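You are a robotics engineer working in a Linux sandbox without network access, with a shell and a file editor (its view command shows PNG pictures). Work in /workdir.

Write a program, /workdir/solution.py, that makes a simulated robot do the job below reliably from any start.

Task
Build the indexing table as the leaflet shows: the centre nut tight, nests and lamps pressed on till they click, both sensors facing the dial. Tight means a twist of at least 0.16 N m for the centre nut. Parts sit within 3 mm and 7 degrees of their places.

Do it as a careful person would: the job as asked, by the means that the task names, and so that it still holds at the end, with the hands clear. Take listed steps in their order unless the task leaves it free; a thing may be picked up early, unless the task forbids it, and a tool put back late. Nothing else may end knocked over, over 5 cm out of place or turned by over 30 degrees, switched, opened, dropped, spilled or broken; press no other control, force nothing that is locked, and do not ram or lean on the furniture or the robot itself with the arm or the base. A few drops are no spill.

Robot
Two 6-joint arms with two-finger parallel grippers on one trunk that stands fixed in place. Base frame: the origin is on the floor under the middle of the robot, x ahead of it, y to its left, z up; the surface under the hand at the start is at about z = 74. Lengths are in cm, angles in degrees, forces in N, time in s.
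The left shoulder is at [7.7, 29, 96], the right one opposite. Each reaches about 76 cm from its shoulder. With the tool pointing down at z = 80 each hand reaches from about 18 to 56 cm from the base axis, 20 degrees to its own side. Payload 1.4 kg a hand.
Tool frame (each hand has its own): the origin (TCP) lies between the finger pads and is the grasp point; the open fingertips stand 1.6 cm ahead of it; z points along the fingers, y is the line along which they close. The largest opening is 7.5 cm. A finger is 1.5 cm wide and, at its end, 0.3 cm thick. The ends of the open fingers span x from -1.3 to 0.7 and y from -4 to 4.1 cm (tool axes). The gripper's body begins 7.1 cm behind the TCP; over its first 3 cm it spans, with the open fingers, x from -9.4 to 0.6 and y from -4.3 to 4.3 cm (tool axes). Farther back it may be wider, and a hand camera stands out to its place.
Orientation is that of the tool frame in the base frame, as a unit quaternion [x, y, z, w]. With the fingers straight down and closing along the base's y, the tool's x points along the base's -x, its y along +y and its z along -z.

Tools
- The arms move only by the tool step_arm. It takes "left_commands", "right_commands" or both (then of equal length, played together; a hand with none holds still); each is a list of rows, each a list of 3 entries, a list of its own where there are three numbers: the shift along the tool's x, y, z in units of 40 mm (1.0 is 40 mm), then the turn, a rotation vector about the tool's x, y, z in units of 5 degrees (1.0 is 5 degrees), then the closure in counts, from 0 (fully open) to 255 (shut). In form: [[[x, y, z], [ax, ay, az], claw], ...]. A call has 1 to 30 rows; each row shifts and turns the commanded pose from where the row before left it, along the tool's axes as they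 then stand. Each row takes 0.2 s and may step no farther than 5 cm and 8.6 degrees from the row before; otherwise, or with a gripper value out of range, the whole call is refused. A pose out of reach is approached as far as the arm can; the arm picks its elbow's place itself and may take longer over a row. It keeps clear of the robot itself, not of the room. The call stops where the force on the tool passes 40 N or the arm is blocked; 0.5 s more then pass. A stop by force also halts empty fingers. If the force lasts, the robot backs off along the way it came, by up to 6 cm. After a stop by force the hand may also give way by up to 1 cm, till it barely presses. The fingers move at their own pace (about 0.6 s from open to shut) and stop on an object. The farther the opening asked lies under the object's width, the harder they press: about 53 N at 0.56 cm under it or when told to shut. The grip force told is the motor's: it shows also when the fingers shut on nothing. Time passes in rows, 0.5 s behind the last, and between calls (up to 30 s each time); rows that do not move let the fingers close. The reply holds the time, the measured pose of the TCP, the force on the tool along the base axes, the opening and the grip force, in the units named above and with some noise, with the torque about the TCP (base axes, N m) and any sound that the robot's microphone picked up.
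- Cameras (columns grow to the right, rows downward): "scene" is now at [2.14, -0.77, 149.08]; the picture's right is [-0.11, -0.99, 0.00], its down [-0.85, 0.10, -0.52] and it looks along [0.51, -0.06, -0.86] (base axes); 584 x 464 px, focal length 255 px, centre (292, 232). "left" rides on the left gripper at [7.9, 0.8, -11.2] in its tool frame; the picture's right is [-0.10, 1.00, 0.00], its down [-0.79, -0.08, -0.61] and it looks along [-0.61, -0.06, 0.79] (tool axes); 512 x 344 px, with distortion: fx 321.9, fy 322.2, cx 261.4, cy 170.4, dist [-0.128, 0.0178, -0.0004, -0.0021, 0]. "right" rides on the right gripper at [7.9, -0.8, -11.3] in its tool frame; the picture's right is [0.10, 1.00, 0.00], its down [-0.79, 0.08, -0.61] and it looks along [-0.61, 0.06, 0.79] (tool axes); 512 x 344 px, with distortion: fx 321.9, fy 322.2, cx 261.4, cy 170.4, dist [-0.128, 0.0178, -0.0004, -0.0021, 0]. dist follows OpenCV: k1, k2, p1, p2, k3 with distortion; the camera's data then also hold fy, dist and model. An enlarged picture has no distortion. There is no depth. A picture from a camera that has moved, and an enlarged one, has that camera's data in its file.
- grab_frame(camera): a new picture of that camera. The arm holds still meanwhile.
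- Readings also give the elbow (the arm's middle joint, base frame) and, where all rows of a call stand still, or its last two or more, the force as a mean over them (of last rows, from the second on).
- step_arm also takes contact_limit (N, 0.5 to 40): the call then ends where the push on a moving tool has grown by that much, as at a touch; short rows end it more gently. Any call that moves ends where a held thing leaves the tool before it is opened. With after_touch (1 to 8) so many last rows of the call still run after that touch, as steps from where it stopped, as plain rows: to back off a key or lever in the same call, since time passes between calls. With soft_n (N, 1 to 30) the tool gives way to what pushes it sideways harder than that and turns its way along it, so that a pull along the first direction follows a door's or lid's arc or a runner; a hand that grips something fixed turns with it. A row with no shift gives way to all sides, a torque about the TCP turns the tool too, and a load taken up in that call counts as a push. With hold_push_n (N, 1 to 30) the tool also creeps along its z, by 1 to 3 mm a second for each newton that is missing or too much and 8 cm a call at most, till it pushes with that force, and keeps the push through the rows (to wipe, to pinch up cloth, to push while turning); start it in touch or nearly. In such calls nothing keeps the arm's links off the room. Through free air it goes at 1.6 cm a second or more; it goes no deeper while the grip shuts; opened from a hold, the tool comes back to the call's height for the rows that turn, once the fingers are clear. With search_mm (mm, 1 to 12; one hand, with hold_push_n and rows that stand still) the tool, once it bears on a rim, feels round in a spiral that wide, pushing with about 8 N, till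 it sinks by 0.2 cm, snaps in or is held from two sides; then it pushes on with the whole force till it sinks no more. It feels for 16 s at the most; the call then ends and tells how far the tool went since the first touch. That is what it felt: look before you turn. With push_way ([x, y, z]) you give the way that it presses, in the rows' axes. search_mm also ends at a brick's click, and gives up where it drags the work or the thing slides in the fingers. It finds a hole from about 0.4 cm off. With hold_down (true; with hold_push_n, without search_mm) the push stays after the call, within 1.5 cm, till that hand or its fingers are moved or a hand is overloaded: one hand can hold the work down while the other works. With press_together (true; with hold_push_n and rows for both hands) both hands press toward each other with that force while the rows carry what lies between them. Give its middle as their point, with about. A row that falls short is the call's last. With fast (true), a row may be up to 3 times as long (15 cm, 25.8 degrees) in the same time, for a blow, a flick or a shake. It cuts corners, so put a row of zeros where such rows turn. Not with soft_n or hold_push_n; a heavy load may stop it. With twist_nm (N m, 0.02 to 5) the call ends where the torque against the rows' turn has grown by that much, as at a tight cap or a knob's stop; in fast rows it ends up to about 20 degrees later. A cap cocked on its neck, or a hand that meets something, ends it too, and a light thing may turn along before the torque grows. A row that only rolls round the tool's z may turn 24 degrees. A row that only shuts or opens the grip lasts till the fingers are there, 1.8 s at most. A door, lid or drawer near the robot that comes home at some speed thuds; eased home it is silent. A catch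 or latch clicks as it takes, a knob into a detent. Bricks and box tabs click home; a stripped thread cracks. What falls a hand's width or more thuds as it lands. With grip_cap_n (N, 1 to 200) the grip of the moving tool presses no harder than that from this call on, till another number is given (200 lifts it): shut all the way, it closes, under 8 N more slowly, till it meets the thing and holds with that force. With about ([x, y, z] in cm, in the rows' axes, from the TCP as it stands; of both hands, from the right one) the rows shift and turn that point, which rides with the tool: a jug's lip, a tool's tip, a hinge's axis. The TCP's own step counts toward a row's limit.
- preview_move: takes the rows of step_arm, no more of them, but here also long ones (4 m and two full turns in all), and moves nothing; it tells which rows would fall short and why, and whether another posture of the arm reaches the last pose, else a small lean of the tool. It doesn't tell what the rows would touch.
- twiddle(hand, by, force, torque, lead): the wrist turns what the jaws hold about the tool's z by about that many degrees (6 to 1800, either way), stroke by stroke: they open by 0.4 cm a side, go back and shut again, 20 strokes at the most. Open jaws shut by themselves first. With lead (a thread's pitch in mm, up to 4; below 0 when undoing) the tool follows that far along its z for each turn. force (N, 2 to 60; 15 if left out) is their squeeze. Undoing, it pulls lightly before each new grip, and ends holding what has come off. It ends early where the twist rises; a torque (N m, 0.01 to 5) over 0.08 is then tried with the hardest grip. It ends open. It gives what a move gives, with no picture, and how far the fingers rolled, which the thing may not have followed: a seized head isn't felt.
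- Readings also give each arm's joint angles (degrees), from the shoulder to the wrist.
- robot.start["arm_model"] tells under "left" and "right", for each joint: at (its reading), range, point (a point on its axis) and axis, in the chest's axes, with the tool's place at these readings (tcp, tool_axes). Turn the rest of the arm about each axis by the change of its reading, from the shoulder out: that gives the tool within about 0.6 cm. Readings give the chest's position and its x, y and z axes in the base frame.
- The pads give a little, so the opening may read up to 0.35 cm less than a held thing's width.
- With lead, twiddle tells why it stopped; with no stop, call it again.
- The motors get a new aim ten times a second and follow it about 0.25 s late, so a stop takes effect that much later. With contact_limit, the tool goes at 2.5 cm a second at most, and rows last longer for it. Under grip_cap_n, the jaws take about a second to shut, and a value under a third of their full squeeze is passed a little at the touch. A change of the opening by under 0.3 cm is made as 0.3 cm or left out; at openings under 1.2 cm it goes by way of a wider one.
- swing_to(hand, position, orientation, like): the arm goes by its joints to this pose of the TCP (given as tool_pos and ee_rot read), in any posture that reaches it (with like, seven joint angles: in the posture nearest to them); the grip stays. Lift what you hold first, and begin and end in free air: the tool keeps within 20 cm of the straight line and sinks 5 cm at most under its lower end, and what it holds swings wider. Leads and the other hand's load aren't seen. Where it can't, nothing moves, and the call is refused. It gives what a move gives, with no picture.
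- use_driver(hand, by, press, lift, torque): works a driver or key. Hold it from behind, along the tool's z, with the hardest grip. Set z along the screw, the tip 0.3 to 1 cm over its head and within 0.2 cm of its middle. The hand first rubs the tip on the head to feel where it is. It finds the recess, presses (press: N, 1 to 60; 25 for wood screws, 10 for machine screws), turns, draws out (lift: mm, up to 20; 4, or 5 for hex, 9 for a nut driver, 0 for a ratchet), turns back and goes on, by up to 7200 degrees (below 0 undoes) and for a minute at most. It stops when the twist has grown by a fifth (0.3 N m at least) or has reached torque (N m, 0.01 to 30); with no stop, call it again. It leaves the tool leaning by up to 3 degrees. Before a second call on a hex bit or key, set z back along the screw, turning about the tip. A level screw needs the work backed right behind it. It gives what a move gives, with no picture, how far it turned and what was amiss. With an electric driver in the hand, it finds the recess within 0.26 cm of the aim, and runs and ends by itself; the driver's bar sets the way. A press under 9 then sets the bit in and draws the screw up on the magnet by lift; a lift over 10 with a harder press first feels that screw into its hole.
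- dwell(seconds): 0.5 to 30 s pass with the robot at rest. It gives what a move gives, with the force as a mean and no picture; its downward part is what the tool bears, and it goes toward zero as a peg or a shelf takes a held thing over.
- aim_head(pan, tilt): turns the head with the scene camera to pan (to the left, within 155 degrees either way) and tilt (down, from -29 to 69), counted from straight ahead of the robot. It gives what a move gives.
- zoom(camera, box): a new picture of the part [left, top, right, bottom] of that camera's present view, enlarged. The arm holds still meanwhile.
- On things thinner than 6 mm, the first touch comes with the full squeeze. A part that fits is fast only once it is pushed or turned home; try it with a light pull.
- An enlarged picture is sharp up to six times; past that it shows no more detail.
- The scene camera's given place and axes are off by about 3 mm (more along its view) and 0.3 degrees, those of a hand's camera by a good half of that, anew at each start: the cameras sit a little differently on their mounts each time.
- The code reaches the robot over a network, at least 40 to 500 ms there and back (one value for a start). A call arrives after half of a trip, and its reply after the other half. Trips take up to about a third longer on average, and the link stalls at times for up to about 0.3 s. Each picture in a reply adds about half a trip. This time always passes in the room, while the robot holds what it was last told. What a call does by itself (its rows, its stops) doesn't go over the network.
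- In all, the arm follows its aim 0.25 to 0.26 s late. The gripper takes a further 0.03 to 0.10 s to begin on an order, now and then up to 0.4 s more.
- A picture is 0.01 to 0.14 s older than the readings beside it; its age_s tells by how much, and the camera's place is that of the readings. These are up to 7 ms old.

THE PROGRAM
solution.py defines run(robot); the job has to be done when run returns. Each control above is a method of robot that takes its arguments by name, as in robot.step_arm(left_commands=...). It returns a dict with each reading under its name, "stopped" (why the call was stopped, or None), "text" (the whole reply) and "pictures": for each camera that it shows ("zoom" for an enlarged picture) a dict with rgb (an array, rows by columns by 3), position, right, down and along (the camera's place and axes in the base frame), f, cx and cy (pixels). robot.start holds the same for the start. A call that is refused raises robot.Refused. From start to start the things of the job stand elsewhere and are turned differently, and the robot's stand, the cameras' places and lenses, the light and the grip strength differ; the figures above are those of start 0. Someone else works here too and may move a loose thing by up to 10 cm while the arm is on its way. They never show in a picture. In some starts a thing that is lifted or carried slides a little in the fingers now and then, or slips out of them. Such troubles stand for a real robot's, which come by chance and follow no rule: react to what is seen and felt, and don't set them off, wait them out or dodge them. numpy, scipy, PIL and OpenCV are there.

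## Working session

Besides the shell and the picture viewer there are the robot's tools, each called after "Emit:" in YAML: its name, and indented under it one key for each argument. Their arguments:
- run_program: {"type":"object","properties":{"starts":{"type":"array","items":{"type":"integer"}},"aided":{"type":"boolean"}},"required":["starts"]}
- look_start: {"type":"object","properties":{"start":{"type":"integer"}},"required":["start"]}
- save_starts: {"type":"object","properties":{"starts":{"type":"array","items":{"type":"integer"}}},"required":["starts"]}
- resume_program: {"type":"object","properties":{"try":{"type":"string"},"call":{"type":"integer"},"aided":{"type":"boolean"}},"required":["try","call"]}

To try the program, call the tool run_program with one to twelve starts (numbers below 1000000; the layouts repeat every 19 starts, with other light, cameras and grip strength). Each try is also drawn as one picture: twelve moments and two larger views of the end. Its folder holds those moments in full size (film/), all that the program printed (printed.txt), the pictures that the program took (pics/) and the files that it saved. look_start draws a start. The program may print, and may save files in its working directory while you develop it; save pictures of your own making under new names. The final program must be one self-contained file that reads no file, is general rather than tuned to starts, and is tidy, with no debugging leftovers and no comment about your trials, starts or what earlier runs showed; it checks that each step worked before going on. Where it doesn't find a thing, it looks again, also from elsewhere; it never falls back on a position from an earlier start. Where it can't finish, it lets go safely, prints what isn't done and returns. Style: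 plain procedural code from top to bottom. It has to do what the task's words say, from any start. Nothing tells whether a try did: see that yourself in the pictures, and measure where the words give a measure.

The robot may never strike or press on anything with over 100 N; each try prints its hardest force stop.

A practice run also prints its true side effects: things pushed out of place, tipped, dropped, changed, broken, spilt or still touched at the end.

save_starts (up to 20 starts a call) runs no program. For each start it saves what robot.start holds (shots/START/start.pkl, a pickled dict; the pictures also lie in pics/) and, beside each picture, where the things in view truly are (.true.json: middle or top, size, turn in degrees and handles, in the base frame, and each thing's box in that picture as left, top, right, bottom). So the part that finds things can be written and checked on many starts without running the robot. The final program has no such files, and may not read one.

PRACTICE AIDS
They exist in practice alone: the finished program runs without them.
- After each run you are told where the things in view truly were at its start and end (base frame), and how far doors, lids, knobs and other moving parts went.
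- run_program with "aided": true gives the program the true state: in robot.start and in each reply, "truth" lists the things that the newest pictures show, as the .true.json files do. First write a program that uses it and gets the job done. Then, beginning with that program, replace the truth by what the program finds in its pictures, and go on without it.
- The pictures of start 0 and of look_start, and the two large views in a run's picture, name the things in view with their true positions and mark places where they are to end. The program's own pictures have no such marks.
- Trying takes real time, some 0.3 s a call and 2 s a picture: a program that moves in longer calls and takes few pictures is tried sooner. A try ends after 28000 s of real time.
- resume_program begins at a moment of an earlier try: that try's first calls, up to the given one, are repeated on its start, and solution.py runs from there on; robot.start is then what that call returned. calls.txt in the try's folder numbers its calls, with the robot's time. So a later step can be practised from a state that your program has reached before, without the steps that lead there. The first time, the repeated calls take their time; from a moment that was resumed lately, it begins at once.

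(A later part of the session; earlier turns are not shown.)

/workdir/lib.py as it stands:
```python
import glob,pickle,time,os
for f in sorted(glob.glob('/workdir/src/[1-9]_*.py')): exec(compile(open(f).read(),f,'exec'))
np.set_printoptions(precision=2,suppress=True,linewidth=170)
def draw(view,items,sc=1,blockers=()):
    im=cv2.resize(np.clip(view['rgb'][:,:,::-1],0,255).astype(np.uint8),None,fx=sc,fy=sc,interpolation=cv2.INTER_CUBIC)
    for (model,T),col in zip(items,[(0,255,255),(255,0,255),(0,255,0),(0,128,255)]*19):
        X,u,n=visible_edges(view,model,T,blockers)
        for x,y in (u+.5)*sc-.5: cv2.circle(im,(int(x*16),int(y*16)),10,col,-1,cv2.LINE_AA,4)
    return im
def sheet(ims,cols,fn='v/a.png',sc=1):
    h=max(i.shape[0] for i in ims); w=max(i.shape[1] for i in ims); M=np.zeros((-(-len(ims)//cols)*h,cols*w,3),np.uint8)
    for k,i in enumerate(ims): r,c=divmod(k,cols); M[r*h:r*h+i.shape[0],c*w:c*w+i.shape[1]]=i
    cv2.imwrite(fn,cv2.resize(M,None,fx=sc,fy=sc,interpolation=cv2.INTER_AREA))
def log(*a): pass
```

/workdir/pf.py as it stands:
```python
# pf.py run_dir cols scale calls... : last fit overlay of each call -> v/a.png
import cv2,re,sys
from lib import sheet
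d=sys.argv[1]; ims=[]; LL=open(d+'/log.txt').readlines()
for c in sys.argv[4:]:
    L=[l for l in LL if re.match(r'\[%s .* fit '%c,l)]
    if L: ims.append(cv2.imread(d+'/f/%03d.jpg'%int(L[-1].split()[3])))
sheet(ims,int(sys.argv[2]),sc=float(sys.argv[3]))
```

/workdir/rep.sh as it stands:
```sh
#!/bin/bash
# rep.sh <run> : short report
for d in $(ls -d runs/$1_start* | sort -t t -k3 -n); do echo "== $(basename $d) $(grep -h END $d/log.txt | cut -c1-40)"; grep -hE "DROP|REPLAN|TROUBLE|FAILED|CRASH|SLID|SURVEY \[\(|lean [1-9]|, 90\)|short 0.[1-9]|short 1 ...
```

Emit:
run_program:
  starts: [54,73,21,20,28,23,24,26,29,32,33,34]

```text
start 54: the program ran to its end; ended at 395 s after 212 calls; force stops 0; side effects: none; picture: runs/035_start54/film.png
truly, at the start (base frame, cm): short bush middle [39.2, -14.2, 74.6], turned 106.0 degrees; tall bush middle [37.7, 12.8, 74.9], turned 161.0 degrees; drive crank middle [59.6, -34.2, 75.4], turned -101.0 degrees; star wheel middle [38.3, 32.4, 75.8], turned 39.0 degrees; dial plate middle [55.3, 36.1, 75.1], turned -94.0 degrees; red workpiece middle [46.3, -21.6, 75.2], turned 128.0 degrees; yellow workpiece middle [40.8, -26.1, 75.2], turned -174.0 degrees; green workpiece middle [50.1, -14.3, 75.2], turned -56.0 degrees; blue workpiece middle [42.5, -48.5, 75.2], turned -170.0 degrees; sensor post middle [40.2, 21.5, 77.6], turned -68.0 degrees; light sensor middle [68.8, 38.5, 75.4], turned 98.0 degrees; sensor post middle [70.5, 51.4, 77.6], turned -29.0 degrees; light sensor middle [41.9, 43.3, 75.4], turned -10.0 degrees; centre nut middle [55.2, 55.4, 74.8], turned -15.0 degrees; dial nest middle [36.6, -0.8, 74.9], turned -103.0 degrees; dial nest middle [67.8, -17.5, 74.9], turned 52.0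 degrees
truly, at the end (base frame, cm): short bush middle [51.0, 0.0, 77.2], turned 154.0 degrees; tall bush middle [51.0, 7.0, 77.5], turned 20.0 degrees; drive crank middle [59.6, -34.2, 75.4], turned -101.0 degrees; star wheel middle [38.3, 32.4, 75.8], turned 39.0 degrees; dial plate middle [55.3, 36.1, 75.1], turned -94.0 degrees; red workpiece middle [46.3, -21.6, 75.2], turned 128.0 degrees; yellow workpiece middle [40.8, -26.1, 75.2], turned -174.0 degrees; green workpiece middle [50.1, -14.3, 75.2], turned -56.0 degrees; blue workpiece middle [42.5, -48.5, 75.2], turned -170.0 degrees; sensor post middle [40.2, 21.5, 77.6], turned -68.0 degrees; light sensor middle [68.8, 38.5, 75.4], turned 98.0 degrees; sensor post middle [70.5, 51.4, 77.6], turned -29.0 degrees; light sensor middle [41.9, 43.3, 75.4], turned -10.0 degrees; centre nut middle [55.2, 55.4, 74.8], turned -15.0 degrees; dial nest middle [36.6, -0.8, 74.9], turned -103.0 degrees; dial nest middle [67.7, -17.5, 74.9], turned 52.0 degrees
tall bush: it slipped out of the fingers
short bush: it slipped out of the fingers
short bush: no hand gets at it
short bush: no hand gets at it
short bush: no hand gets at it
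short bush: no hand gets at it
short bush: no hand gets at it
short bush: no hand gets at it

start 73: the program ran to its end; ended at 1946 s after 1088 calls; force stops 0; side effects: none; picture: runs/035_start73/film.png
truly, at the start (base frame, cm): short bush middle [39.2, -14.2, 74.6], turned 106.0 degrees; tall bush middle [37.7, 12.8, 74.9], turned 161.0 degrees; drive crank middle [59.5, -34.2, 75.4], turned -101.0 degrees; star wheel middle [38.3, 32.3, 75.8], turned 39.0 degrees; dial plate middle [55.3, 36.1, 75.1], turned -94.0 degrees; red workpiece middle [46.3, -21.6, 75.2], turned 128.0 degrees; yellow workpiece middle [40.8, -26.2, 75.2], turned -174.0 degrees; green workpiece middle [50.1, -14.3, 75.2], turned -56.0 degrees; blue workpiece middle [42.5, -48.6, 75.2], turned -170.0 degrees; sensor post middle [40.2, 21.5, 77.6], turned -69.0 degrees; light sensor middle [68.9, 38.5, 75.4], turned 98.0 degrees; sensor post middle [70.5, 51.4, 77.6], turned -29.0 degrees; light sensor middle [41.9, 43.2, 75.4], turned -10.0 degrees; centre nut middle [55.2, 55.4, 74.8], turned -15.0 degrees; dial nest middle [36.6, -0.8, 74.9], turned -103.0 degrees; dial nest middle [67.8, -17.5, 74.9], turned 52.0 degrees
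truly, at the end (base frame, cm): short bush middle [51.0, 0.0, 77.2], turned 171.0 degrees; tall bush middle [51.0, 7.0, 77.5], turned 11.0 degrees; drive crank middle [51.0, -1.0, 79.2], turned -90.0 degrees; star wheel middle [51.0, 7.0, 80.2], turned 91.0 degrees; dial plate middle [51.0, 7.0, 82.1], turned -89.0 degrees; red workpiece middle [45.6, 6.9, 83.9], turned 68.0 degrees; yellow workpiece middle [51.1, 1.5, 83.9], turned 110.0 degrees; green workpiece middle [56.4, 7.1, 83.9], turned -55.0 degrees; blue workpiece middle [50.9, 12.4, 83.9], turned 171.0 degrees; sensor post middle [60.6, 7.0, 80.2], turned 0.0 degrees; light sensor middle [51.0, 16.1, 84.2], turned 0.0 degrees; sensor post middle [51.0, 16.6, 80.2], turned 0.0 degrees; light sensor middle [60.2, 7.0, 84.2], turned -90.0 degrees; centre nut middle [51.0, 7.0, 84.1], turned -35.0 degrees; dial nest middle [50.9, 12.4, 82.6], turned 77.0 degrees; dial nest middle [51.1, 1.6, 82.6], turned -6.0 degrees
red lamp: it isn't where it was

start 21: the program ran to its end; ended at 811 s after 597 calls; force stops 0; side effects: none; picture: runs/035_start21/film.png
truly, at the start (base frame, cm): short bush middle [58.8, -23.5, 74.6], turned 43.0 degrees; tall bush middle [34.7, 33.5, 74.9], turned -81.0 degrees; drive crank middle [39.8, -44.1, 75.4], turned -162.0 degrees; star wheel middle [55.5, 44.9, 75.8], turned -150.0 degrees; dial plate middle [59.5, 25.9, 75.1], turned -82.0 degrees; red workpiece middle [52.6, -55.6, 75.2], turned -58.0 degrees; yellow workpiece middle [76.4, -35.2, 75.2], turned 49.0 degrees; green workpiece middle [44.6, -33.4, 75.2], turned -155.0 degrees; blue workpiece middle [34.5, -26.8, 75.2], turned 30.0 degrees; sensor post middle [55.1, 13.2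, 77.6], turned 96.0 degrees; light sensor middle [68.4, 3.6, 75.4], turned -105.0 degrees; sensor post middle [39.9, 29.8, 77.6], turned -121.0 degrees; light sensor middle [36.6, 39.3, 75.4], turned 19.0 degrees; centre nut middle [36.9, 2.1, 74.8], turned 114.0 degrees; dial nest middle [69.7, -6.0, 74.9], turned 67.0 degrees; dial nest middle [64.7, -33.1, 74.9], turned -115.0 degrees
truly, at the end (base frame, cm): tall bush middle [51.0, -3.0, 77.5], turned -84.0 degrees; drive crank middle [51.0, -11.0, 79.2], turned -89.0 degrees; star wheel middle [51.0, -3.0, 80.2], turned 90.0 degrees; dial plate middle [51.0, -3.0, 82.1], turned -90.0 degrees; red workpiece middle [52.6, -55.6, 75.2], turned -58.0 degrees; yellow workpiece middle [76.4, -35.2, 75.2], turned 49.0 degrees; green workpiece middle [44.6, -33.4, 75.2], turned -155.0 degrees; blue workpiece middle [34.5, -26.8, 75.2], turned 30.0 degrees; sensor post middle [55.1, 13.2, 77.6], turned 96.0 degrees; light sensor middle [68.4, 3.6, 75.4], turned -105.0 degrees; sensor post middle [39.9, 29.8, 77.6], turned -121.0 degrees; light sensor middle [36.6, 39.3, 75.4], turned 19.0 degrees; centre nut middle [51.0, -3.0, 84.4], turned 127.0 degrees; dial nest middle [36.4, -5.3, 74.9], turned 77.0 degrees; dial nest middle [64.7, -33.1, 74.9], turned -115.0 degrees; dial nest middle [36.0, -17.0, 74.9], turned 5.0 degrees
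centre nut: the jaws don't get round it
centre nut: no hand gets at it
centre nut: no hand gets at it
centre nut: no hand gets at it
centre nut: no hand gets at it
centre nut: no hand gets at it
centre nut: no hand gets at it

start 20: the program ran to its end; ended at 1687 s after 1030 calls; force stops 0; side effects: none; picture: runs/035_start20/film.png
truly, at the start (base frame, cm): short bush middle [33.7, 19.0, 74.6], turned 65.0 degrees; tall bush middle [31.0, 32.6, 74.9], turned -80.0 degrees; drive crank middle [58.7, -40.2, 75.4], turned 168.0 degrees; star wheel middle [42.2, 55.8, 75.8], turned -168.0 degrees; dial plate middle [46.7, 37.2, 75.1], turned 6.0 degrees; red workpiece middle [59.9, -8.3, 75.2], turned -43.0 degrees; yellow workpiece middle [44.8, -42.5, 75.2], turned -165.0 degrees; green workpiece middle [54.7, -29.2, 75.2], turned -19.0 degrees; blue workpiece middle [49.0, -28.8, 75.2], turned 141.0 degrees; sensor post middle [65.8, 44.7, 77.6], turned 156.0 degrees; light sensor middle [54.9, 55.9, 75.4], turned -158.0 degrees; sensor post middle [33.0, 38.6, 77.6], turned 26.0 degrees; light sensor middle [59.0, 30.3, 75.4], turned 45.0 degrees; centre nut middle [62.0, 23.3, 74.8], turned -141.0 degrees; dial nest middle [34.1, -7.8, 74.9], turned 73.0 degrees; dial nest middle [32.6, 3.4, 74.9], turned -5.0 degrees
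truly, at the end (base frame, cm): short bush middle [46.0, 5.0, 77.2], turned -66.0 degrees; tall bush middle [46.0, 12.0, 77.5], turned -81.0 degrees; drive crank middle [46.0, 4.0, 79.2], turned -90.0 degrees; star wheel middle [46.0, 12.0, 80.2], turned 91.0 degrees; dial plate middle [46.0, 12.0, 82.1], turned 3.0 degrees; red workpiece middle [40.6, 11.8, 83.9], turned -13.0 degrees; yellow workpiece middle [46.2, 6.6, 83.9], turned 157.0 degrees; green workpiece middle [51.4, 12.2, 83.9], turned -59.0 degrees; blue workpiece middle [45.8, 17.4, 83.9], turned 117.0 degrees; sensor post middle [46.0, 21.6, 80.2], turned 90.0 degrees; light sensor middle [46.0, 21.2, 84.2], turned 0.0 degrees; sensor post middle [55.6, 12.0, 80.2], turned 89.0 degrees; light sensor middle [55.2, 12.0, 84.2], turned -91.0 degrees; centre nut middle [46.0, 12.0, 84.1], turned -71.0 degrees; dial nest middle [45.7, 17.4, 82.6], turned -80.0 degrees; dial nest middle [51.4, 12.2, 82.6], turned -173.0 degrees

start 28: the program ran to its end; ended at 2077 s after 1315 calls; force stops 0; side effects: none; picture: runs/035_start28/film.png
truly, at the start (base frame, cm): short bush middle [50.0, -51.8, 74.6], turned 142.0 degrees; tall bush middle [31.1, 2.3, 74.9], turned 6.0 degrees; drive crank middle [30.7, -21.2, 75.4], turned -136.0 degrees; star wheel middle [31.9, 14.2, 75.8], turned 83.0 degrees; dial plate middle [54.0, 22.6, 75.1], turned -160.0 degrees; red workpiece middle [32.3, -39.8, 75.2], turned -116.0 degrees; yellow workpiece middle [41.1, -49.3, 75.2], turned -32.0 degrees; green workpiece middle [33.9, -10.1, 75.2], turned -136.0 degrees; blue workpiece middle [39.3, -35.8, 75.2], turned 45.0 degrees; sensor post middle [43.1, 43.3, 77.6], turned 78.0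 degrees; light sensor middle [62.3, 44.7, 75.4], turned -113.0 degrees; sensor post middle [40.6, 20.0, 77.6], turned 122.0 degrees; light sensor middle [67.7, 0.4, 75.4], turned -106.0 degrees; centre nut middle [61.5, 4.4, 74.8], turned -110.0 degrees; dial nest middle [67.1, -37.1, 74.9], turned -125.0 degrees; dial nest middle [32.9, -32.4, 74.9], turned 26.0 degrees
truly, at the end (base frame, cm): tall bush middle [46.0, -3.0, 77.5], turned -49.0 degrees; drive crank middle [46.0, -11.0, 79.2], turned -90.0 degrees; star wheel middle [46.0, -3.0, 80.2], turned 1.0 degrees; dial plate middle [46.0, -3.0, 82.1], turned -89.0 degrees; red workpiece middle [40.6, -3.2, 83.9], turned 90.0 degrees; yellow workpiece middle [46.1, -8.4, 83.9], turned -15.0 degrees; green workpiece middle [51.4, -2.9, 83.9], turned -139.0 degrees; blue workpiece middle [45.9, 2.4, 83.9], turned -140.0 degrees; sensor post middle [46.0, 6.6, 80.2], turned -90.0 degrees; light sensor middle [46.0, 6.1, 84.2], turned 0.0 degrees; sensor post middle [55.6, -3.0, 80.2], turned 180.0 degrees; light sensor middle [55.1, -3.0, 84.2], turned -90.0 degrees; centre nut middle [46.0, -3.0, 84.1], turned -60.0 degrees; dial nest middle [40.6, -3.1, 82.6], turned -157.0 degrees; dial nest middle [45.9, 2.4, 82.6], turned 172.0 degrees; dial nest middle [46.1, -8.4, 82.6], turned 142.0 degrees
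tall bush: the jaws don't get round it
tall bush: it isn't where it was
star wheel: it slipped out of the fingers
far post: it doesn't go on

start 23: the program ran to its end; ended at 1612 s after 1015 calls; force stops 0; side effects: none; picture: runs/035_start23/film.png
truly, at the start (base frame, cm): short bush middle [34.0, 9.3, 74.6], turned 178.0 degrees; tall bush middle [32.3, -3.1, 74.9], turned 53.0 degrees; drive crank middle [56.5, -50.6, 75.4], turned -19.0 degrees; star wheel middle [62.5, 39.8, 75.8], turned 61.0 degrees; dial plate middle [47.5, 17.6, 75.1], turned 178.0 degrees; red workpiece middle [60.1, -26.3, 75.2], turned 1.0 degrees; yellow workpiece middle [54.6, -31.1, 75.2], turned -68.0 degrees; green workpiece middle [50.9, -41.0, 75.2], turned -4.0 degrees; blue workpiece middle [36.8, -44.6, 75.2], turned -94.0 degrees; sensor post middle [40.2, 33.0, 77.6], turned -54.0 degrees; light sensor middle [34.7, 18.0, 75.4], turned 59.0 degrees; sensor post middle [35.0, 40.2, 77.6], turned 111.0 degrees; light sensor middle [41.0, 44.9, 75.4], turned 65.0 degrees; centre nut middle [63.5, -6.3, 74.8], turned -130.0 degrees; dial nest middle [65.1, 2.2, 74.9], turned 96.0 degrees; dial nest middle [43.3, -48.0, 74.9], turned -142.0 degrees
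truly, at the end (base frame, cm): short bush middle [46.0, -10.0, 77.2], turned -55.0 degrees; tall bush middle [46.0, -3.0, 77.5], turned -42.0 degrees; drive crank middle [46.0, -11.0, 79.2], turned -90.0 degrees; star wheel middle [46.0, -3.0, 80.2], turned -1.0 degrees; dial plate middle [46.0, -3.0, 82.1], turned 179.0 degrees; red workpiece middle [40.6, -2.9, 83.9], turned -45.0 degrees; yellow workpiece middle [45.8, -8.4, 83.9], turned -59.0 degrees; green workpiece middle [51.4, -3.1, 83.9], turned -74.0 degrees; blue workpiece middle [46.1, 2.3, 83.9], turned -121.0 degrees; sensor post middle [55.6, -3.0, 80.2], turned 180.0 degrees; light sensor middle [55.2, -3.0, 84.2], turned -90.0 degrees; sensor post middle [46.0, 6.6, 80.2], turned 180.0 degrees; light sensor middle [46.0, 6.1, 84.2], turned 0.0 degrees; centre nut middle [46.0, -3.0, 84.1], turned -60.0 degrees; dial nest middle [40.6, -2.9, 82.6], turned 86.0 degrees; dial nest middle [51.4, -3.2, 82.6], turned -74.0 degrees
far post: it slipped out of the fingers

start 24: the program ran to its end; ended at 1432 s after 864 calls; force stops 0; side effects: none; picture: runs/035_start24/film.png
truly, at the start (base frame, cm): short bush middle [34.3, -13.0, 74.6], turned 39.0 degrees; tall bush middle [37.5, 18.3, 74.9], turned -6.0 degrees; drive crank middle [33.7, -28.8, 75.4], turned -89.0 degrees; star wheel middle [37.6, 29.9, 75.8], turned -140.0 degrees; dial plate middle [58.3, 45.2, 75.1], turned 14.0 degrees; red workpiece middle [58.8, -27.6, 75.2], turned 70.0 degrees; yellow workpiece middle [43.2, -35.9, 75.2], turned 5.0 degrees; green workpiece middle [64.6, -14.0, 75.2], turned -93.0 degrees; blue workpiece middle [42.4, -49.1, 75.2], turned 24.0 degrees; sensor post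 middle [37.6, 46.8, 77.6], turned 44.0 degrees; light sensor middle [35.3, 41.1, 75.4], turned -49.0 degrees; sensor post middle [48.2, 30.0, 77.6], turned -61.0 degrees; light sensor middle [54.2, 20.2, 75.4], turned -102.0 degrees; centre nut middle [43.8, 42.2, 74.8], turned 142.0 degrees; dial nest middle [43.8, -42.2, 74.9], turned 116.0 degrees; dial nest middle [50.9, -33.9, 74.9], turned 145.0 degrees
truly, at the end (base frame, cm): short bush middle [46.0, -5.0, 77.2], turned -36.0 degrees; tall bush middle [46.0, 2.0, 77.5], turned -116.0 degrees; drive crank middle [45.9, -6.0, 79.2], turned -93.0 degrees; star wheel middle [46.0, 2.0, 80.2], turned 179.0 degrees; dial plate middle [46.0, 2.0, 82.1], turned -1.0 degrees; red workpiece middle [40.6, 2.1, 83.9], turned 30.0 degrees; yellow workpiece middle [45.9, -3.5, 83.9], turned -45.0 degrees; green workpiece middle [51.4, 1.8, 83.9], turned -93.0 degrees; blue workpiece middle [46.1, 7.4, 83.9], turned -11.0 degrees; sensor post middle [55.6, 2.0, 80.2], turned 90.0 degrees; light sensor middle [46.0, 11.1, 84.2], turned 0.0 degrees; sensor post middle [46.0, 11.6, 80.2], turned -90.0 degrees; light sensor middle [55.1, 2.0, 84.2], turned -89.0 degrees; centre nut middle [46.0, 2.0, 84.1], turned 161.0 degrees; dial nest middle [51.4, 1.9, 82.6], turned 166.0 degrees; dial nest middle [46.1, 7.4, 82.6], turned -120.0 degrees

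start 26: the program ran to its end; ended at 1508 s after 893 calls; force stops 0; side effects: none; picture: runs/035_start26/film.png
truly, at the start (base frame, cm): short bush middle [62.8, -21.2, 74.6], turned -5.0 degrees; tall bush middle [48.5, 46.2, 74.9], turned 120.0 degrees; drive crank middle [34.7, -27.3, 75.4], turned -38.0 degrees; star wheel middle [60.8, 18.5, 75.8], turned -140.0 degrees; dial plate middle [64.8, 36.7, 75.1], turned -30.0 degrees; red workpiece middle [55.5, -45.6, 75.2], turned -148.0 degrees; yellow workpiece middle [32.0, -41.0, 75.2], turned 109.0 degrees; green workpiece middle [38.3, -46.6, 75.2], turned 141.0 degrees; blue workpiece middle [60.2, -35.9, 75.2], turned -28.0 degrees; sensor post middle [36.9, 30.2, 77.6], turned 13.0 degrees; light sensor middle [34.3, 41.1, 75.4], turned 116.0 degrees; sensor post middle [45.6, 17.2, 77.6], turned 44.0 degrees; light sensor middle [48.3, 32.2, 75.4], turned 170.0 degrees; centre nut middle [39.2, 49.4, 74.8], turned 14.0 degrees; dial nest middle [54.7, -20.3, 74.9], turned 168.0 degrees; dial nest middle [47.6, -48.0, 74.9], turned -164.0 degrees
truly, at the end (base frame, cm): tall bush middle [46.0, 2.0, 77.5], turned -35.0 degrees; drive crank middle [46.0, -6.0, 79.2], turned -90.0 degrees; dial plate middle [46.0, 2.0, 82.1], turned -1.0 degrees; red workpiece middle [40.6, 2.1, 83.9], turned -89.0 degrees; yellow workpiece middle [45.9, -3.4, 83.9], turned 66.0 degrees; green workpiece middle [51.4, 1.9, 83.9], turned 95.0 degrees; blue workpiece middle [46.1, 7.4, 83.9], turned -8.0 degrees; sensor post middle [55.6, 2.0, 80.2], turned 91.0 degrees; light sensor middle [46.0, 11.1, 84.2], turned 0.0 degrees; sensor post middle [46.0, 11.6, 80.2], turned 90.0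 degrees; light sensor middle [55.2, 2.0, 84.2], turned -89.0 degrees; centre nut middle [46.0, 2.0, 84.1], turned -16.0 degrees; dial nest middle [40.6, 2.1, 82.6], turned -157.0 degrees; dial nest middle [51.4, 1.9, 82.6], turned -100.0 degrees; dial nest middle [45.9, -3.4, 82.6], turned 29.0 degrees; dial nest middle [46.1, 7.4, 82.6], turned 76.0 degrees

start 29: the program ran to its end; ended at 1463 s after 982 calls; force stops 0; side effects: none; picture: runs/035_start29/film.png
truly, at the start (base frame, cm): short bush middle [41.4, -20.5, 74.6], turned -68.0 degrees; tall bush middle [40.8, 17.9, 74.9], turned 43.0 degrees; drive crank middle [37.8, -48.2, 75.4], turned 167.0 degrees; star wheel middle [37.9, 34.0, 75.8], turned -140.0 degrees; dial plate middle [56.4, 23.9, 75.1], turned -171.0 degrees; red workpiece middle [66.5, -41.7, 75.2], turned -50.0 degrees; yellow workpiece middle [53.7, -47.6, 75.2], turned 110.0 degrees; green workpiece middle [33.7, -16.6, 75.2], turned 168.0 degrees; blue workpiece middle [44.0, -32.7, 75.2], turned 51.0 degrees; sensor post middle [68.0, 46.6, 77.6], turned -84.0 degrees; light sensor middle [51.9, 45.3, 75.4], turned -81.0 degrees; sensor post middle [69.0, 41.8, 77.6], turned 170.0 degrees; light sensor middle [58.1, 35.8, 75.4], turned 107.0 degrees; centre nut middle [34.9, 18.4, 74.8], turned -43.0 degrees; dial nest middle [68.5, -34.6, 74.9], turned -165.0 degrees; dial nest middle [55.5, -19.8, 74.9], turned 35.0 degrees
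truly, at the end (base frame, cm): short bush middle [46.0, -5.0, 77.2], turned -117.0 degrees; tall bush middle [46.0, 2.0, 77.5], turned -127.0 degrees; drive crank middle [46.0, -6.0, 79.2], turned -90.0 degrees; star wheel middle [46.0, 2.0, 80.2], turned -90.0 degrees; dial plate middle [46.0, 2.0, 82.1], turned 179.0 degrees; red workpiece middle [40.6, 2.1, 83.9], turned -74.0 degrees; yellow workpiece middle [46.0, -3.5, 83.9], turned 10.0 degrees; green workpiece middle [51.4, 1.9, 83.9], turned 88.0 degrees; blue workpiece middle [46.1, 7.3, 83.9], turned 12.0 degrees; sensor post middle [55.6, 2.0, 80.2], turned -90.0 degrees; light sensor middle [55.2, 2.0, 84.2], turned -90.0 degrees; sensor post middle [46.0, 11.6, 80.2], turned 90.0 degrees; light sensor middle [46.0, 11.2, 84.2], turned 0.0 degrees; centre nut middle [46.0, 2.0, 84.1], turned -63.0 degrees; dial nest middle [40.6, 2.0, 82.6], turned 158.0 degrees; dial nest middle [51.4, 1.9, 82.6], turned 79.0 degrees
crank: it slipped out of the fingers

start 32: the program ran to its end; ended at 1557 s after 995 calls; force stops 0; side effects: none; picture: runs/035_start32/film.png
truly, at the start (base frame, cm): short bush middle [59.7, -23.4, 74.6], turned 17.0 degrees; tall bush middle [39.3, 49.5, 74.9], turned -65.0 degrees; drive crank middle [73.4, -18.3, 75.4], turned -36.0 degrees; star wheel middle [40.6, 57.9, 75.8], turned 165.0 degrees; dial plate middle [55.9, 37.3, 75.1], turned 139.0 degrees; red workpiece middle [40.4, -8.6, 75.2], turned -50.0 degrees; yellow workpiece middle [70.6, -35.8, 75.2], turned 157.0 degrees; green workpiece middle [64.3, 13.8, 75.2], turned -130.0 degrees; blue workpiece middle [32.7, -19.9, 75.2], turned 144.0 degrees; sensor post middle [57.1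, 58.7, 77.6], turned -92.0 degrees; light sensor middle [51.2, 53.8, 75.4], turned -16.0 degrees; sensor post middle [34.3, 32.6, 77.6], turned -158.0 degrees; light sensor middle [34.7, 40.4, 75.4], turned 109.0 degrees; centre nut middle [33.4, 10.3, 74.8], turned 126.0 degrees; dial nest middle [47.7, -16.4, 74.9], turned -160.0 degrees; dial nest middle [45.6, -31.1, 74.9], turned -63.0 degrees
truly, at the end (base frame, cm): short bush middle [46.0, 5.0, 77.2], turned 96.0 degrees; tall bush middle [46.0, 12.0, 77.5], turned 63.0 degrees; drive crank middle [46.0, 4.0, 79.2], turned -90.0 degrees; star wheel middle [46.0, 12.0, 80.2], turned 1.0 degrees; dial plate middle [46.0, 12.0, 82.1], turned 91.0 degrees; red workpiece middle [40.6, 12.0, 83.9], turned 129.0 degrees; yellow workpiece middle [46.1, 6.6, 83.9], turned 146.0 degrees; green workpiece middle [51.4, 12.1, 83.9], turned -131.0 degrees; blue workpiece middle [46.0, 17.4, 83.9], turned -127.0 degrees; sensor post middle [46.0, 21.6, 80.2], turned -179.0 degrees; light sensor middle [55.2, 12.0, 84.2], turned -90.0 degrees; sensor post middle [55.6, 12.0, 80.2], turned -90.0 degrees; light sensor middle [46.0, 21.2, 84.2], turned 1.0 degrees; centre nut middle [46.0, 12.0, 84.1], turned -64.0 degrees; dial nest middle [51.4, 12.1, 82.6], turned 141.0 degrees; dial nest middle [46.1, 6.6, 82.6], turned 98.0 degrees

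start 33: the program ran to its end; ended at 1636 s after 904 calls; force stops 0; side effects: none; picture: runs/035_start33/film.png
truly, at the start (base frame, cm): short bush middle [58.5, -23.2, 74.6], turned -75.0 degrees; tall bush middle [30.3, -2.2, 74.9], turned -41.0 degrees; drive crank middle [47.3, -25.4, 75.4], turned -6.0 degrees; star wheel middle [36.0, 36.0, 75.8], turned -74.0 degrees; dial plate middle [51.4, 34.5, 75.1], turned 0.0 degrees; red workpiece middle [70.8, -17.1, 75.2], turned -170.0 degrees; yellow workpiece middle [46.9, -12.8, 75.2], turned 138.0 degrees; green workpiece middle [65.6, 3.2, 75.2], turned -15.0 degrees; blue workpiece middle [51.4, -38.7, 75.2], turned -6.0 degrees; sensor post middle [41.6, 55.0, 77.6], turned 84.0 degrees; light sensor middle [36.0, 55.8, 75.4], turned -52.0 degrees; sensor post middle [31.0, 48.1, 77.6], turned 19.0 degrees; light sensor middle [66.3, 53.5, 75.4], turned 82.0 degrees; centre nut middle [62.1, 27.7, 74.8], turned -96.0 degrees; dial nest middle [58.6, -16.5, 74.9], turned 161.0 degrees; dial nest middle [62.3, 12.0, 74.9], turned 175.0 degrees
truly, at the end (base frame, cm): short bush middle [46.0, 5.0, 77.2], turned -69.0 degrees; tall bush middle [46.0, 12.0, 77.5], turned -41.0 degrees; drive crank middle [46.0, 4.0, 79.2], turned -90.0 degrees; star wheel middle [46.0, 12.0, 80.2], turned 180.0 degrees; dial plate middle [46.0, 12.0, 82.1], turned 1.0 degrees; red workpiece middle [40.6, 12.0, 83.9], turned 11.0 degrees; yellow workpiece middle [46.0, 6.6, 83.9], turned 58.0 degrees; green workpiece middle [51.4, 12.0, 83.9], turned -21.0 degrees; blue workpiece middle [45.9, 17.4, 83.9], turned 84.0 degrees; sensor post middle [55.6, 12.0, 80.2], turned 0.0 degrees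; light sensor middle [55.1, 12.0, 84.2], turned -90.0 degrees; sensor post middle [46.0, 21.6, 80.2], turned 180.0 degrees; light sensor middle [46.0, 21.1, 84.2], turned 0.0 degrees; centre nut middle [46.0, 12.0, 84.1], turned -96.0 degrees; dial nest middle [46.0, 6.6, 82.6], turned -139.0 degrees; dial nest middle [40.6, 11.9, 82.6], turned 180.0 degrees

start 34: the program ran to its end; ended at 1414 s after 1012 calls; force stops 0; side effects: none; picture: runs/035_start34/film.png
truly, at the start (base frame, cm): short bush middle [33.1, -18.5, 74.6], turned -138.0 degrees; tall bush middle [41.2, 43.3, 74.9], turned -98.0 degrees; drive crank middle [35.9, -28.4, 75.4], turned 28.0 degrees; star wheel middle [33.9, 27.1, 75.8], turned -155.0 degrees; dial plate middle [56.6, 25.1, 75.1], turned 175.0 degrees; red workpiece middle [55.2, -26.3, 75.2], turned 167.0 degrees; yellow workpiece middle [54.5, -34.8, 75.2], turned -81.0 degrees; green workpiece middle [49.0, -28.7, 75.2], turned 92.0 degrees; blue workpiece middle [38.2, -41.7, 75.2], turned 173.0 degrees; sensor post middle [35.1, 17.5, 77.6], turned 136.0 degrees; light sensor middle [44.8, 21.2, 75.4], turned 47.0 degrees; sensor post middle [43.2, 32.9, 77.6], turned -38.0 degrees; centre nut middle [33.0, 9.9, 74.8], turned -164.0 degrees; dial nest middle [61.9, -12.4, 74.9], turned -168.0 degrees; dial nest middle [32.8, -1.2, 74.9], turned -147.0 degrees; dial nest middle [52.8, -44.3, 74.9], turned 101.0 degrees
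truly, at the end (base frame, cm): short bush middle [46.0, -5.0, 77.2], turned 157.0 degrees; drive crank middle [46.0, -6.0, 79.2], turned -91.0 degrees; star wheel middle [46.0, 2.0, 80.2], turned -179.0 degrees; dial plate middle [46.0, 2.0, 82.1], turned -179.0 degrees; red workpiece middle [40.6, 1.9, 83.9], turned -61.0 degrees; yellow workpiece middle [46.1, -3.4, 83.9], turned -164.0 degrees; green workpiece middle [51.4, 2.2, 83.9], turned 28.0 degrees; blue workpiece middle [45.9, 7.4, 83.9], turned 133.0 degrees; sensor post middle [46.0, 11.6, 80.2], turned 0.0 degrees; light sensor middle [46.0, 11.2, 84.2], turned 0.0 degrees; sensor post middle [55.6, 2.0, 80.2], turned -90.0 degrees; light sensor middle [55.1, 2.0, 84.2], turned -90.0 degrees; centre nut middle [46.0, 2.0, 84.1], turned -174.0 degrees; dial nest middle [40.6, 1.9, 82.6], turned 146.0 degrees; dial nest middle [45.9, 7.4, 82.6], turned 86.0 degrees; dial nest middle [46.1, -3.4, 82.6], turned -53.0 degrees
crank: it slipped out of the fingers
```

```bash
cd /workdir; ./rep.sh 035 170 16
```

```text
== 035_start20 [1030 1686] END 20 real 1463.886
[68 104] hold [0.01 0.04 0.04 0. 0.14 0. ] 0.632 loose [ 0.1 -0.03 0.05 -0.42 -0.46 0. ] 0.776 SLID
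[223 363] hold [ 0.01 -0.02 -0.02 -0.01 -0.37 0.98] 0.446 loose [-0.01 -0.01 -0.4 0.47 -0.54 0.25] 0.858 SLID
[784 1293] hold [ 0.02 -0.01 0.02 0.02 0.06 -0. ] 0.434 loose [-0.03 0.03 0.07 0.73 -0.08 -0. ] 0.566 SLID
[858 1422] hold [-0.01 -0.01 -0.02 -0.01 -0.06 0. ] 0.478 loose [-0.08 -0.02 -0.14 -0.04 1.58 -0. ] 0.735 SLID
[895 1488] REPLAN [ 0.37 -1.27 0. -0. -0. -0.7 ]
[920 1525] hold [-0.01 0.01 -0. -0. -0.02 -0. ] 0.321 loose [ 0.02 -0. 0.09 -0.02 7.11 -0. ] 0.911 SLID
[944 1562] hold [-0.02 -0.02 -0.01 0. -0. 0. ] 0.475 loose [-0.21 0.02 -0.33 -0. 4.02 -0.01] 0.809 SLID
[1003 1655] hold [0.01 0.04 0. 0.02 0.02 0. ] 0.739 loose [-0.05 0.01 0. 3.25 0.57 0. ] 0.87 SLID
== 035_start21 [597 811] END 5 real 707.968
[502 686] TROUBLE centre nut the jaws don't get round it
[518 694] CARRY nut -> centre nut right tilt 30.0 short 0.0 cost 2.547 from [50.4 -3.41 83.64] lean 1
[521 704] REPLAN [ 0.1 -0.3 -9.64 -0.35 -0.86 0. ]
[521 704] TROUBLE centre nut no hand gets at it
[536 724] TROUBLE centre nut no hand gets at it
[550 741] TROUBLE centre nut no hand gets at it
[564 758] TROUBLE centre nut no hand gets at it
[578 775] TROUBLE centre nut no hand gets at it
[592 793] TROUBLE centre nut no hand gets at it
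[593 793] FAILED centre nut
== 035_start23 [1015 1611] END 20 real 1357.952
[733 1150] TROUBLE far post it slipped out of the fingers
[748 1155] SURVEY [('post', ([35.98, 39.05, 75.44]), True)]
[788 1257] hold [-0. 0.05 -0.02 -0.03 0.01 -0. ] 0.448 loose [-0.04 -0.24 -0.19 0.51 -0.07 0. ] 0.585 SLID
[798 1272] CARRY post -> (([48.55, 27.45]), 90) left tilt -90.0 short 0.0 cost 10.304 from [35.98 39.05 75.44] lean 90
[820 1309] CARRY post -> left post left tilt -40.0 short 0.0 cost 4.449 from [48.54 27.47 75.15] lean 90
[948 1524] hold [ 0.01 0.04 0.01 0. -0.02 -0. ] 0.464 loose [-0.13 0.06 -0.3 -0.04 0.69 0. ] 0.754 SLID
== 035_start24 [864 1431] END 20 real 1215.539
[837 1400] hold [-0.01 0.01 -0.01 0.01 -0.1 -0. ] 0.761 loose [-0.03 0.05 0.02 2.99 0.82 0. ] 0.924 SLID
== 035_start26 [893 1508] END 20 real 1292.219
[563 952] hold [-0.02 0.03 -0.02 0. -0.04 -0. ] 0.389 loose [ 0.05 0.11 0.18 -0.46 0.88 0. ] 0.978 SLID
[617 1041] hold [ 0.03 0.06 0.04 0.01 0.07 -0. ] 0.64 loose [-0.11 -0.07 0.13 -1.52 0.37 -0. ] 0.955 SLID
[840 1430] hold [ 0.01 0.04 0.01 0.01 0.08 -0. ] 0.562 loose [ 0.28 0.03 0.01 -0.01 -1.07 0. ] 0.726 SLID
[862 1464] hold [ 0.01 0.05 0.01 0. -0.1 0. ] 0.797 loose [ 0.11 0.06 0. 0. -2.5 -0. ] 0.928 SLID
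== 035_start28 [1315 2076] END 20 real 1647.905
[85 112] TROUBLE tall bush the jaws don't get round it
[122 162] TROUBLE tall bush it isn't where it was
[138 172] SURVEY [('sensor', ([68.8 , 0.23, 74. ]), False)]
[142 200] REPLAN [-0.64 -0.56 0. 0. -0. -1. ]
[327 505] TROUBLE star wheel it slipped out of the fingers
[343 515] SURVEY [('star wheel', None, True), ('sensor', ([40.48, 53.88, 74. ]), False)]
[347 538] CARRY star wheel -> star wheel right tilt 10.0 short 0.0 cost 0.753 from [33.41 7.78 75.37] lean 17
[736 1157] hold [ 0.01 -0.01 0.01 -0. 0.01 0. ] 0.569 loose [ 0.1 -0.09 0.07 -0.77 0.12 0. ] 1.0 SLID
[837 1309] hold [-0. -0.01 -0. -0. 0.03 0. ] 0.431 loose [0.04 0.08 0.07 0.04 0.78 0. ] 0.902 SLID
[870 1362] hold [-0. 0.09 0.01 0.01 0.21 0. ] 0.805 loose [ 0.03 0.1 -0.06 0.79 1.76 0. ] 0.939 SLID
[1011 1562] hold [ 0.01 0.02 0.03 -0.01 0.04 -0. ] 0.422 loose [-0.12 0.09 0.12 -0.06 -0.95 0. ] 0.673 SLID
[1052 1672] TROUBLE far post it doesn't go on
[1096 1731] hold [ 0. 0.01 0.01 -0.01 0.02 -0. ] 0.359 loose [ 0.05 0.15 -0.22 -1.86 0.05 0. ] 0.53 SLID
== 035_start29 [982 1463] END 20 real 1268.847
[122 174] TROUBLE crank it slipped out of the fingers
[136 181] SURVEY [('crank', ([ 42.25, -44.44, 74. ]), False)]
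[833 1243] hold [ 0.01 0.01 -0.02 0.01 0.01 -0. ] 0.617 loose [ 0.02 -0.1 -0.31 -0.17 -0.1 -0. ] 0.811 SLID
[955 1438] hold [-0. 0.03 0. 0.02 0. -0. ] 0.768 loose [-0.04 -0.02 0.04 2.36 -0.18 0. ] 0.971 SLID
== 035_start32 [995 1556] END 20 real 1347.257
[122 184] REPLAN [ 0.05 -0.81 0. -0. -0. 41.48]
[155 231] REPLAN [ 0.15 0.05 0. 0. 0. -31.52]
[966 1526] hold [ 0.03 0. 0.02 -0. -0.08 -0. ] 0.739 loose [-0.03 0.13 0.02 3.65 0.63 -0. ] 0.957 SLID
== 035_start33 [904 1635] END 20 real 1310.946
[471 883] hold [ 0.01 -0.02 0.01 0. -0.03 0. ] 0.44 loose [ 0.11 0.01 0.08 -0.01 -0.04 0. ] 1.0 SLID
[529 980] hold [ 0.01 0.01 0. 0. 0. -0. ] 0.265 loose [0. 0.02 0.37 0.14 0.17 0. ] 1.0 SLID
== 035_start34 [1012 1414] END 20 real 1298.5
[123 169] TROUBLE crank it slipped out of the fingers
[137 176] SURVEY [('crank', ([ 41.16, -16.91, 75.71]), True)]
[137 176] CARRY crank -> crank right tilt 10.0 short 0.0 cost 1.157 from [ 41.16 -16.91 75.71] lean 22
[872 1237] hold [-0.01 -0.02 -0.02 -0.01 -0.14 0. ] 0.647 loose [ 0.05 0.02 -0.03 0.03 1.15 -0. ] 0.868 SLID
[985 1390] hold [-0.01 0.04 -0.01 0. -0.11 0. ] 0.783 loose [ 0.08 0.04 0.03 -0. -3.09 -0. ] 0.971 SLID
== 035_start54 [212 394] END 1 real 395.866
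[50 79] CARRY red lamp -> (([37., 6.]), 0) right tilt 63.0 short 0.9 cost 33.567 from [ 79.13 -27.12 74. ] lean 0
[68 124] TROUBLE tall bush it slipped out of the fingers
[81 133] SURVEY [('red lamp', ([ 70.71, -11.92, 75.8 ]), True)]
[133 254] TROUBLE short bush it slipped out of the fingers
[147 264] SURVEY [('short bush', ([ 80.92, -12.23, 83.37]), True)]
[147 264] TROUBLE short bush no hand gets at it
[159 294] TROUBLE short bush no hand gets at it
[171 314] TROUBLE short bush no hand gets at it
[183 335] TROUBLE short bush no hand gets at it
[195 355] TROUBLE short bush no hand gets at it
[207 374] TROUBLE short bush no hand gets at it
[208 374] FAILED short bush
== 035_start73 [1088 1945] END 20 real 1501.855
[49 77] CARRY red lamp -> (([36., -7.]), 0) right tilt 61.5 short 0.9 cost 33.646 from [ 79.47 -25.64 74. ] lean 0
[658 1189] CARRY nest -> (([36., 1.]), 0) right tilt 57.0 short 0.9 cost 18.871 from [70.21 0.38 74. ] lean 0
[897 1637] hold [ 0.01 0.02 0.01 0.04 0.02 -0. ] 0.473 loose [-0.2 0.03 -0.21 0.08 7.06 0. ] 0.692 SLID
[921 1680] hold [-0.01 -0.02 -0.01 0.04 -0.04 0. ] 0.445 loose [ 0.04 -0.01 -0.15 0.06 -1.03 -0. ] 0.577 SLID
[1032 1868] TROUBLE red lamp it isn't where it was
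[1046 1878] SURVEY [('red lamp', ([38.92, -8.21, 74. ]), False)]
[1061 1910] hold [-0.01 0.04 0.01 0.01 0.03 0. ] 0.729 loose [-0.03 0.03 0.02 2.33 -2.76 -0. ] 0.914 SLID
```

```bash
cd /workdir && sed -n '/^\[10[0-9] /,/^\[147 /p' runs/035_start54/log.txt | grep -v "   fit" | cut -c1-220 | head -50; echo; grep -E "^\[(48[5-9]|49[0-9]|50[0-2]) " runs/035_start21/log.txt | cut -c1-200
```

```text
[100 190]   sink 5.435 [ 0.06  0.05  5.05  0.09 -0.11 -0.11]
[101 193]   sink 4.049 [ 0.05  0.06  3.59  0.16 -0.06 -0.11]
[102 195]   sink 2.59 [ 0.02  0.04  2.23  0.2   0.06 -0.08]
[103 198]   sink 1.23 [ 0.01  0.06  0.9   0.32  0.13 -0.08]
[104 200]   sink -0.1 [ 0.02  0.05 -0.24  0.3   0.12 -0.06]
[105 203]   sink -0.2 [ 0.01  0.05 -0.23  0.16  0.05 -0.06]
[105 203]   HOME tall bush 0 [ 0.01  0.05 -0.23  0.16  0.05 -0.06]
[110 207]   SEATED tall bush [-0.02 -0.02 -0.1   0.48  0.01 -0.  ] 1.0 50
[110 207] checkpoint short_bush call 110
[110 207] CARRY short bush -> short bush right tilt 25.0 short 0.0 cost 1.217 from [ 38.99 -14.6   74.  ] lean 0
[116 223]   look short bush 0.633 1.0 [-0.09  0.04  0.01  0.01 -0.12  0.  ]
[118 225]   look short bush 0.551 0.989 [ 0.02  0.07 -0.02  0.03 -0.21  0.  ]
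[123 231]   look short bush 0.534 1.0 [ 0.03  0.18 -0.03  0.07 -0.26  0.  ]
[123 231]   grip miss [-0.06 -0.13 -0.05]
[124 234]   gap 2.66
[124 234]   turn cost 0.905
[128 243]   hold [ 0.03 -0.01  0.02 -0.   -0.    0.  ] 0.986 loose [-0.01 -0.01  0.06 -0.27  1.41  0.  ] 1.0 
[130 248]   hover 0 [-0.06 -0.01  3.99 -0.    0.18  0.11]
[131 251]   sink 2.7 [-0.08  0.    2.19  0.03  0.09  0.  ]
[132 253]    step_arm r 8  F [-0.2, -0.1, 0.6] gap 1.13 49.4 stopped in row 5 (right hand): the held thing left the tool; the commanded pose is now the measured one 
[133 254] TROUBLE short bush it slipped out of the fingers
[147 264]   missing ['short bush']

[486 671]    fit 216 nut share 0.92 n 95 [-0.05 -0.   -0.    0.01  0.01 -0.  ]
[486 671]    fit 217 nut share 0.92 n 95 [-0.05 -0.   -0.    0.01  0.01 -0.  ]
[486 671]    fit 218 nut share 0.92 n 95 [-0.    0.    0.    0.01  0.01 -0.  ]
[486 671]    fit 219 nut share 0.92 n 95 [-0.    0.    0.    0.01  0.01 -0.  ]
[486 671]   look nut 0.872 0.916 [-0.04 -0.04 -0.04 -0.9  -0.35 99.47]
[486 671]   grip miss [0.17 0.22 0.47]
[494 679]    fit 220 nut share 0.92 n 95 [-0.02  0.01 -0.    0.    0.01  0.  ]
[494 679]    fit 221 nut share 0.92 n 95 [-0.02  0.01 -0.    0.    0.01  0.  ]
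[494 679]    fit 222 nut share 0.92 n 95 [-0.    0.    0.    0.    0.01  0.  ]
[494 679]    fit 223 nut share 0.92 n 95 [-0.    0.    0.    0.    0.01  0.  ]
[494 679]   look nut 0.872 0.916 [-0.04 -0.07 -0.04 -0.91 -0.32 99.47]
[494 679]   grip miss [0.4  0.16 0.57]
[502 686]    fit 224 nut share 0.94 n 95 [0.01 0.   0.01 0.   0.01 0.  ]
[502 686]    fit 225 nut share 0.94 n 95 [0.01 0.   0.01 0.   0.01 0.  ]
[502 686]    fit 226 nut share 0.94 n 95 [-0.    0.    0.    0.    0.01  0.  ]
[502 686]    fit 227 nut share 0.94 n 95 [-0.    0.    0.    0.    0.01  0.  ]
[502 686]   look nut 0.883 0.937 [-0.05 -0.06 -0.02 -0.93 -0.29 99.47]
[502 686]   grip miss [0.49 0.18 0.66]
[502 686] TROUBLE centre nut the jaws don't get round it
```

```bash
cd /workdir && grep -E "^\[([4-9][0-9]|1[0-4][0-9]) " runs/035_start28/log.txt | grep -v "   fit" | cut -c1-200 | head -70
```

```text
[40 40] CAL left 5 [ 0.51  0.28 -0.31 -2.58  0.1  -0.22 -0.72 -0.03  0.23  0.2   0.22  0.03 -0.07 -0.04 -0.31  0.13 -0.08 -0.02]
[52 62] CAL right 5 [-0.24 -0.16  0.16  4.79  1.82 -2.79  2.37  0.91 -0.66  0.08  0.29  0.06 -0.11 -0.01 -0.04  0.21 -0.09 -0.02]
[53 67] checkpoint tall_bush call 53
[53 67] CARRY sensor -> (array([33., -3.]), 0) right tilt 50.0 short 0.0 cost 9.875 from [68.82  0.38 74.  ] lean 0
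[57 82]   look sensor 0.75 0.697 [-0.29 -0.49  0.17  0.03 -0.15  4.29]
[57 82]   alike 1.449 [1.47 1.46 1.45]
[59 85]   look sensor 0.821 0.757 [-0.17  0.02 -0.09  0.01  0.04 -4.49]
[74 101]   look sensor 0.799 0.767 [-0.44 -0.28 -0.28  0.01  0.22 -4.37]
[74 101]   grip miss [-0.51 -0.25  0.46]
[77 104]   look sensor 0.782 0.636 [-0.41 -0.3  -0.17  0.04  0.34 -3.92]
[77 104]   grip miss [-0.44 -0.38 -0.07]
[85 112]   look sensor 0.786 0.669 [-0.52 -0.48 -0.31  0.11  0.28 -3.77]
[85 112]   grip miss [-0.59 -0.4  -0.14]
[85 112] TROUBLE tall bush the jaws don't get round it
[101 123]   missing []
[101 123] SURVEY []
[101 123] CARRY sensor -> (array([33., -3.]), 0) right tilt 50.0 short 0.0 cost 12.837 from [68.81  0.38 74.  ] lean 0
[105 142]   look sensor 0.757 0.697 [-0.21 -0.35  0.05  0.06 -0.18  3.6 ]
[105 142]   alike 1.47 [1.47 1.47 1.44]
[107 145]   look sensor 0.827 0.772 [-0.19 -0.06 -0.04  0.05 -0.03 -4.5 ]
[122 162]   look sensor 0.108 0.441 [-0.31  0.47  0.78  0.07 -0.04  0.46]
[122 162] TROUBLE tall bush it isn't where it was
[138 172]   missing ['sensor']
[138 172] SURVEY [('sensor', array([68.8 ,  0.23, 74.  ]), False)]
[138 172] CARRY sensor -> (array([33., -3.]), 0) right tilt 50.0 short 0.0 cost 15.081 from [68.8   0.23 74.  ] lean 0
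[142 200]   look sensor 0.889 0.757 [-0.64 -0.56 -0.11 -0.03  0.01 -1.  ]
[142 200]   alike 1.659 [1.66 1.66 1.47]
[142 200]   REPLAN [-0.64 -0.56  0.    0.   -0.   -1.  ]
[142 200] CARRY sensor -> (array([38., 54.]), 0) left tilt 58.5 short 0.0 cost 15.639 from [69.55  0.63 74.  ] lean 0
[148 232]   look sensor 0.88 0.797 [ 0.61  0.52 -0.54 -0.06 -0.09  0.43]
[148 232]   alike 1.683 [1.68 1.68 1.41]
```

```bash
cd /workdir && grep -E "grip miss|stroke|CARRY nut|HOME centre|stopped" runs/035_start21/log.txt | sed -n '/CARRY nut/,$p' | cut -c1-150 | head -70; python3 pf.py runs/035_start21 3 0.7 478 486 502
```

```text
[228 336] CARRY nut -> centre nut right tilt 30.0 short 0.0 cost 1.571 from [36.3  1.7 74. ] lean 0
[242 357]   grip miss [0.05 0.03 0.08]
[250 375]   HOME centre nut 0 [ 0.03 -0.02  0.6  -0.04 -0.19 -0.01]
[259 391]   grip miss [-0.02  0.09  0.17]
[261 396]   stroke 99.754 0.665 [0.03 0.05 0.59] False
[266 403]   grip miss [0.1  0.01 0.03]
[268 409]   stroke 99.831 0.631 [0.01 0.07 0.61] False
[275 418]   grip miss [0.1  0.01 0.17]
[277 423]   stroke 99.748 0.596 [-0.03  0.12  0.52] False
[288 436]   grip miss [-0.02  0.08 -0.08]
[290 442]   stroke 99.589 0.561 [0.05 0.05 0.5 ] False
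[301 454]   grip miss [ 0.07 -0.02  0.2 ]
[307 460]   grip miss [ 0.1   0.06 -0.04]
[309 465]   stroke 99.811 0.527 [0.02 0.04 0.48] False
[320 478]   grip miss [0.14 0.12 0.26]
[328 486]   grip miss [0.26 0.07 0.32]
[336 493]   grip miss [0.18 0.05 0.24]
[338 498]   stroke 99.368 0.492 [ 0.03 -0.    0.45] False
[349 511]   grip miss [ 0.09 -0.01  0.33]
[357 519]   grip miss [0.06 0.04 0.18]
[359 524]   stroke 99.52 0.458 [0.05 0.03 0.43] False
[370 537]   grip miss [0.33 0.14 0.53]
[378 545]   grip miss [0.29 0.1  0.48]
[386 552]   grip miss [0.3  0.2  0.47]
[388 558]   stroke 99.724 0.423 [0.03 0.03 0.36] False
[399 571]   grip miss [ 0.07 -0.04  0.39]
[407 578]   grip miss [0.27 0.31 0.39]
[415 586]   grip miss [0.21 0.14 0.34]
[417 591]   stroke 99.341 0.389 [0.03 0.03 0.36] False
[428 604]   grip miss [0.2  0.16 0.46]
[436 612]   grip miss [0.31 0.16 0.67]
[444 619]   grip miss [0.21 0.07 0.31]
[446 625]   stroke 99.442 0.354 [0.02 0.02 0.32] False
[457 638]   grip miss [0.28 0.14 0.49]
[465 646]   grip miss [0.28 0.13 0.55]
[473 653]   grip miss [0.39 0.1  0.56]
[475 658]   stroke 99.471 0.32 [0.01 0.09 0.25] False
[486 671]   grip miss [0.17 0.22 0.47]
[494 679]   grip miss [0.4  0.16 0.57]
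[502 686]   grip miss [0.49 0.18 0.66]
[518 694] CARRY nut -> centre nut right tilt 30.0 short 0.0 cost 2.547 from [50.4  -3.41 83.64] lean 1
```

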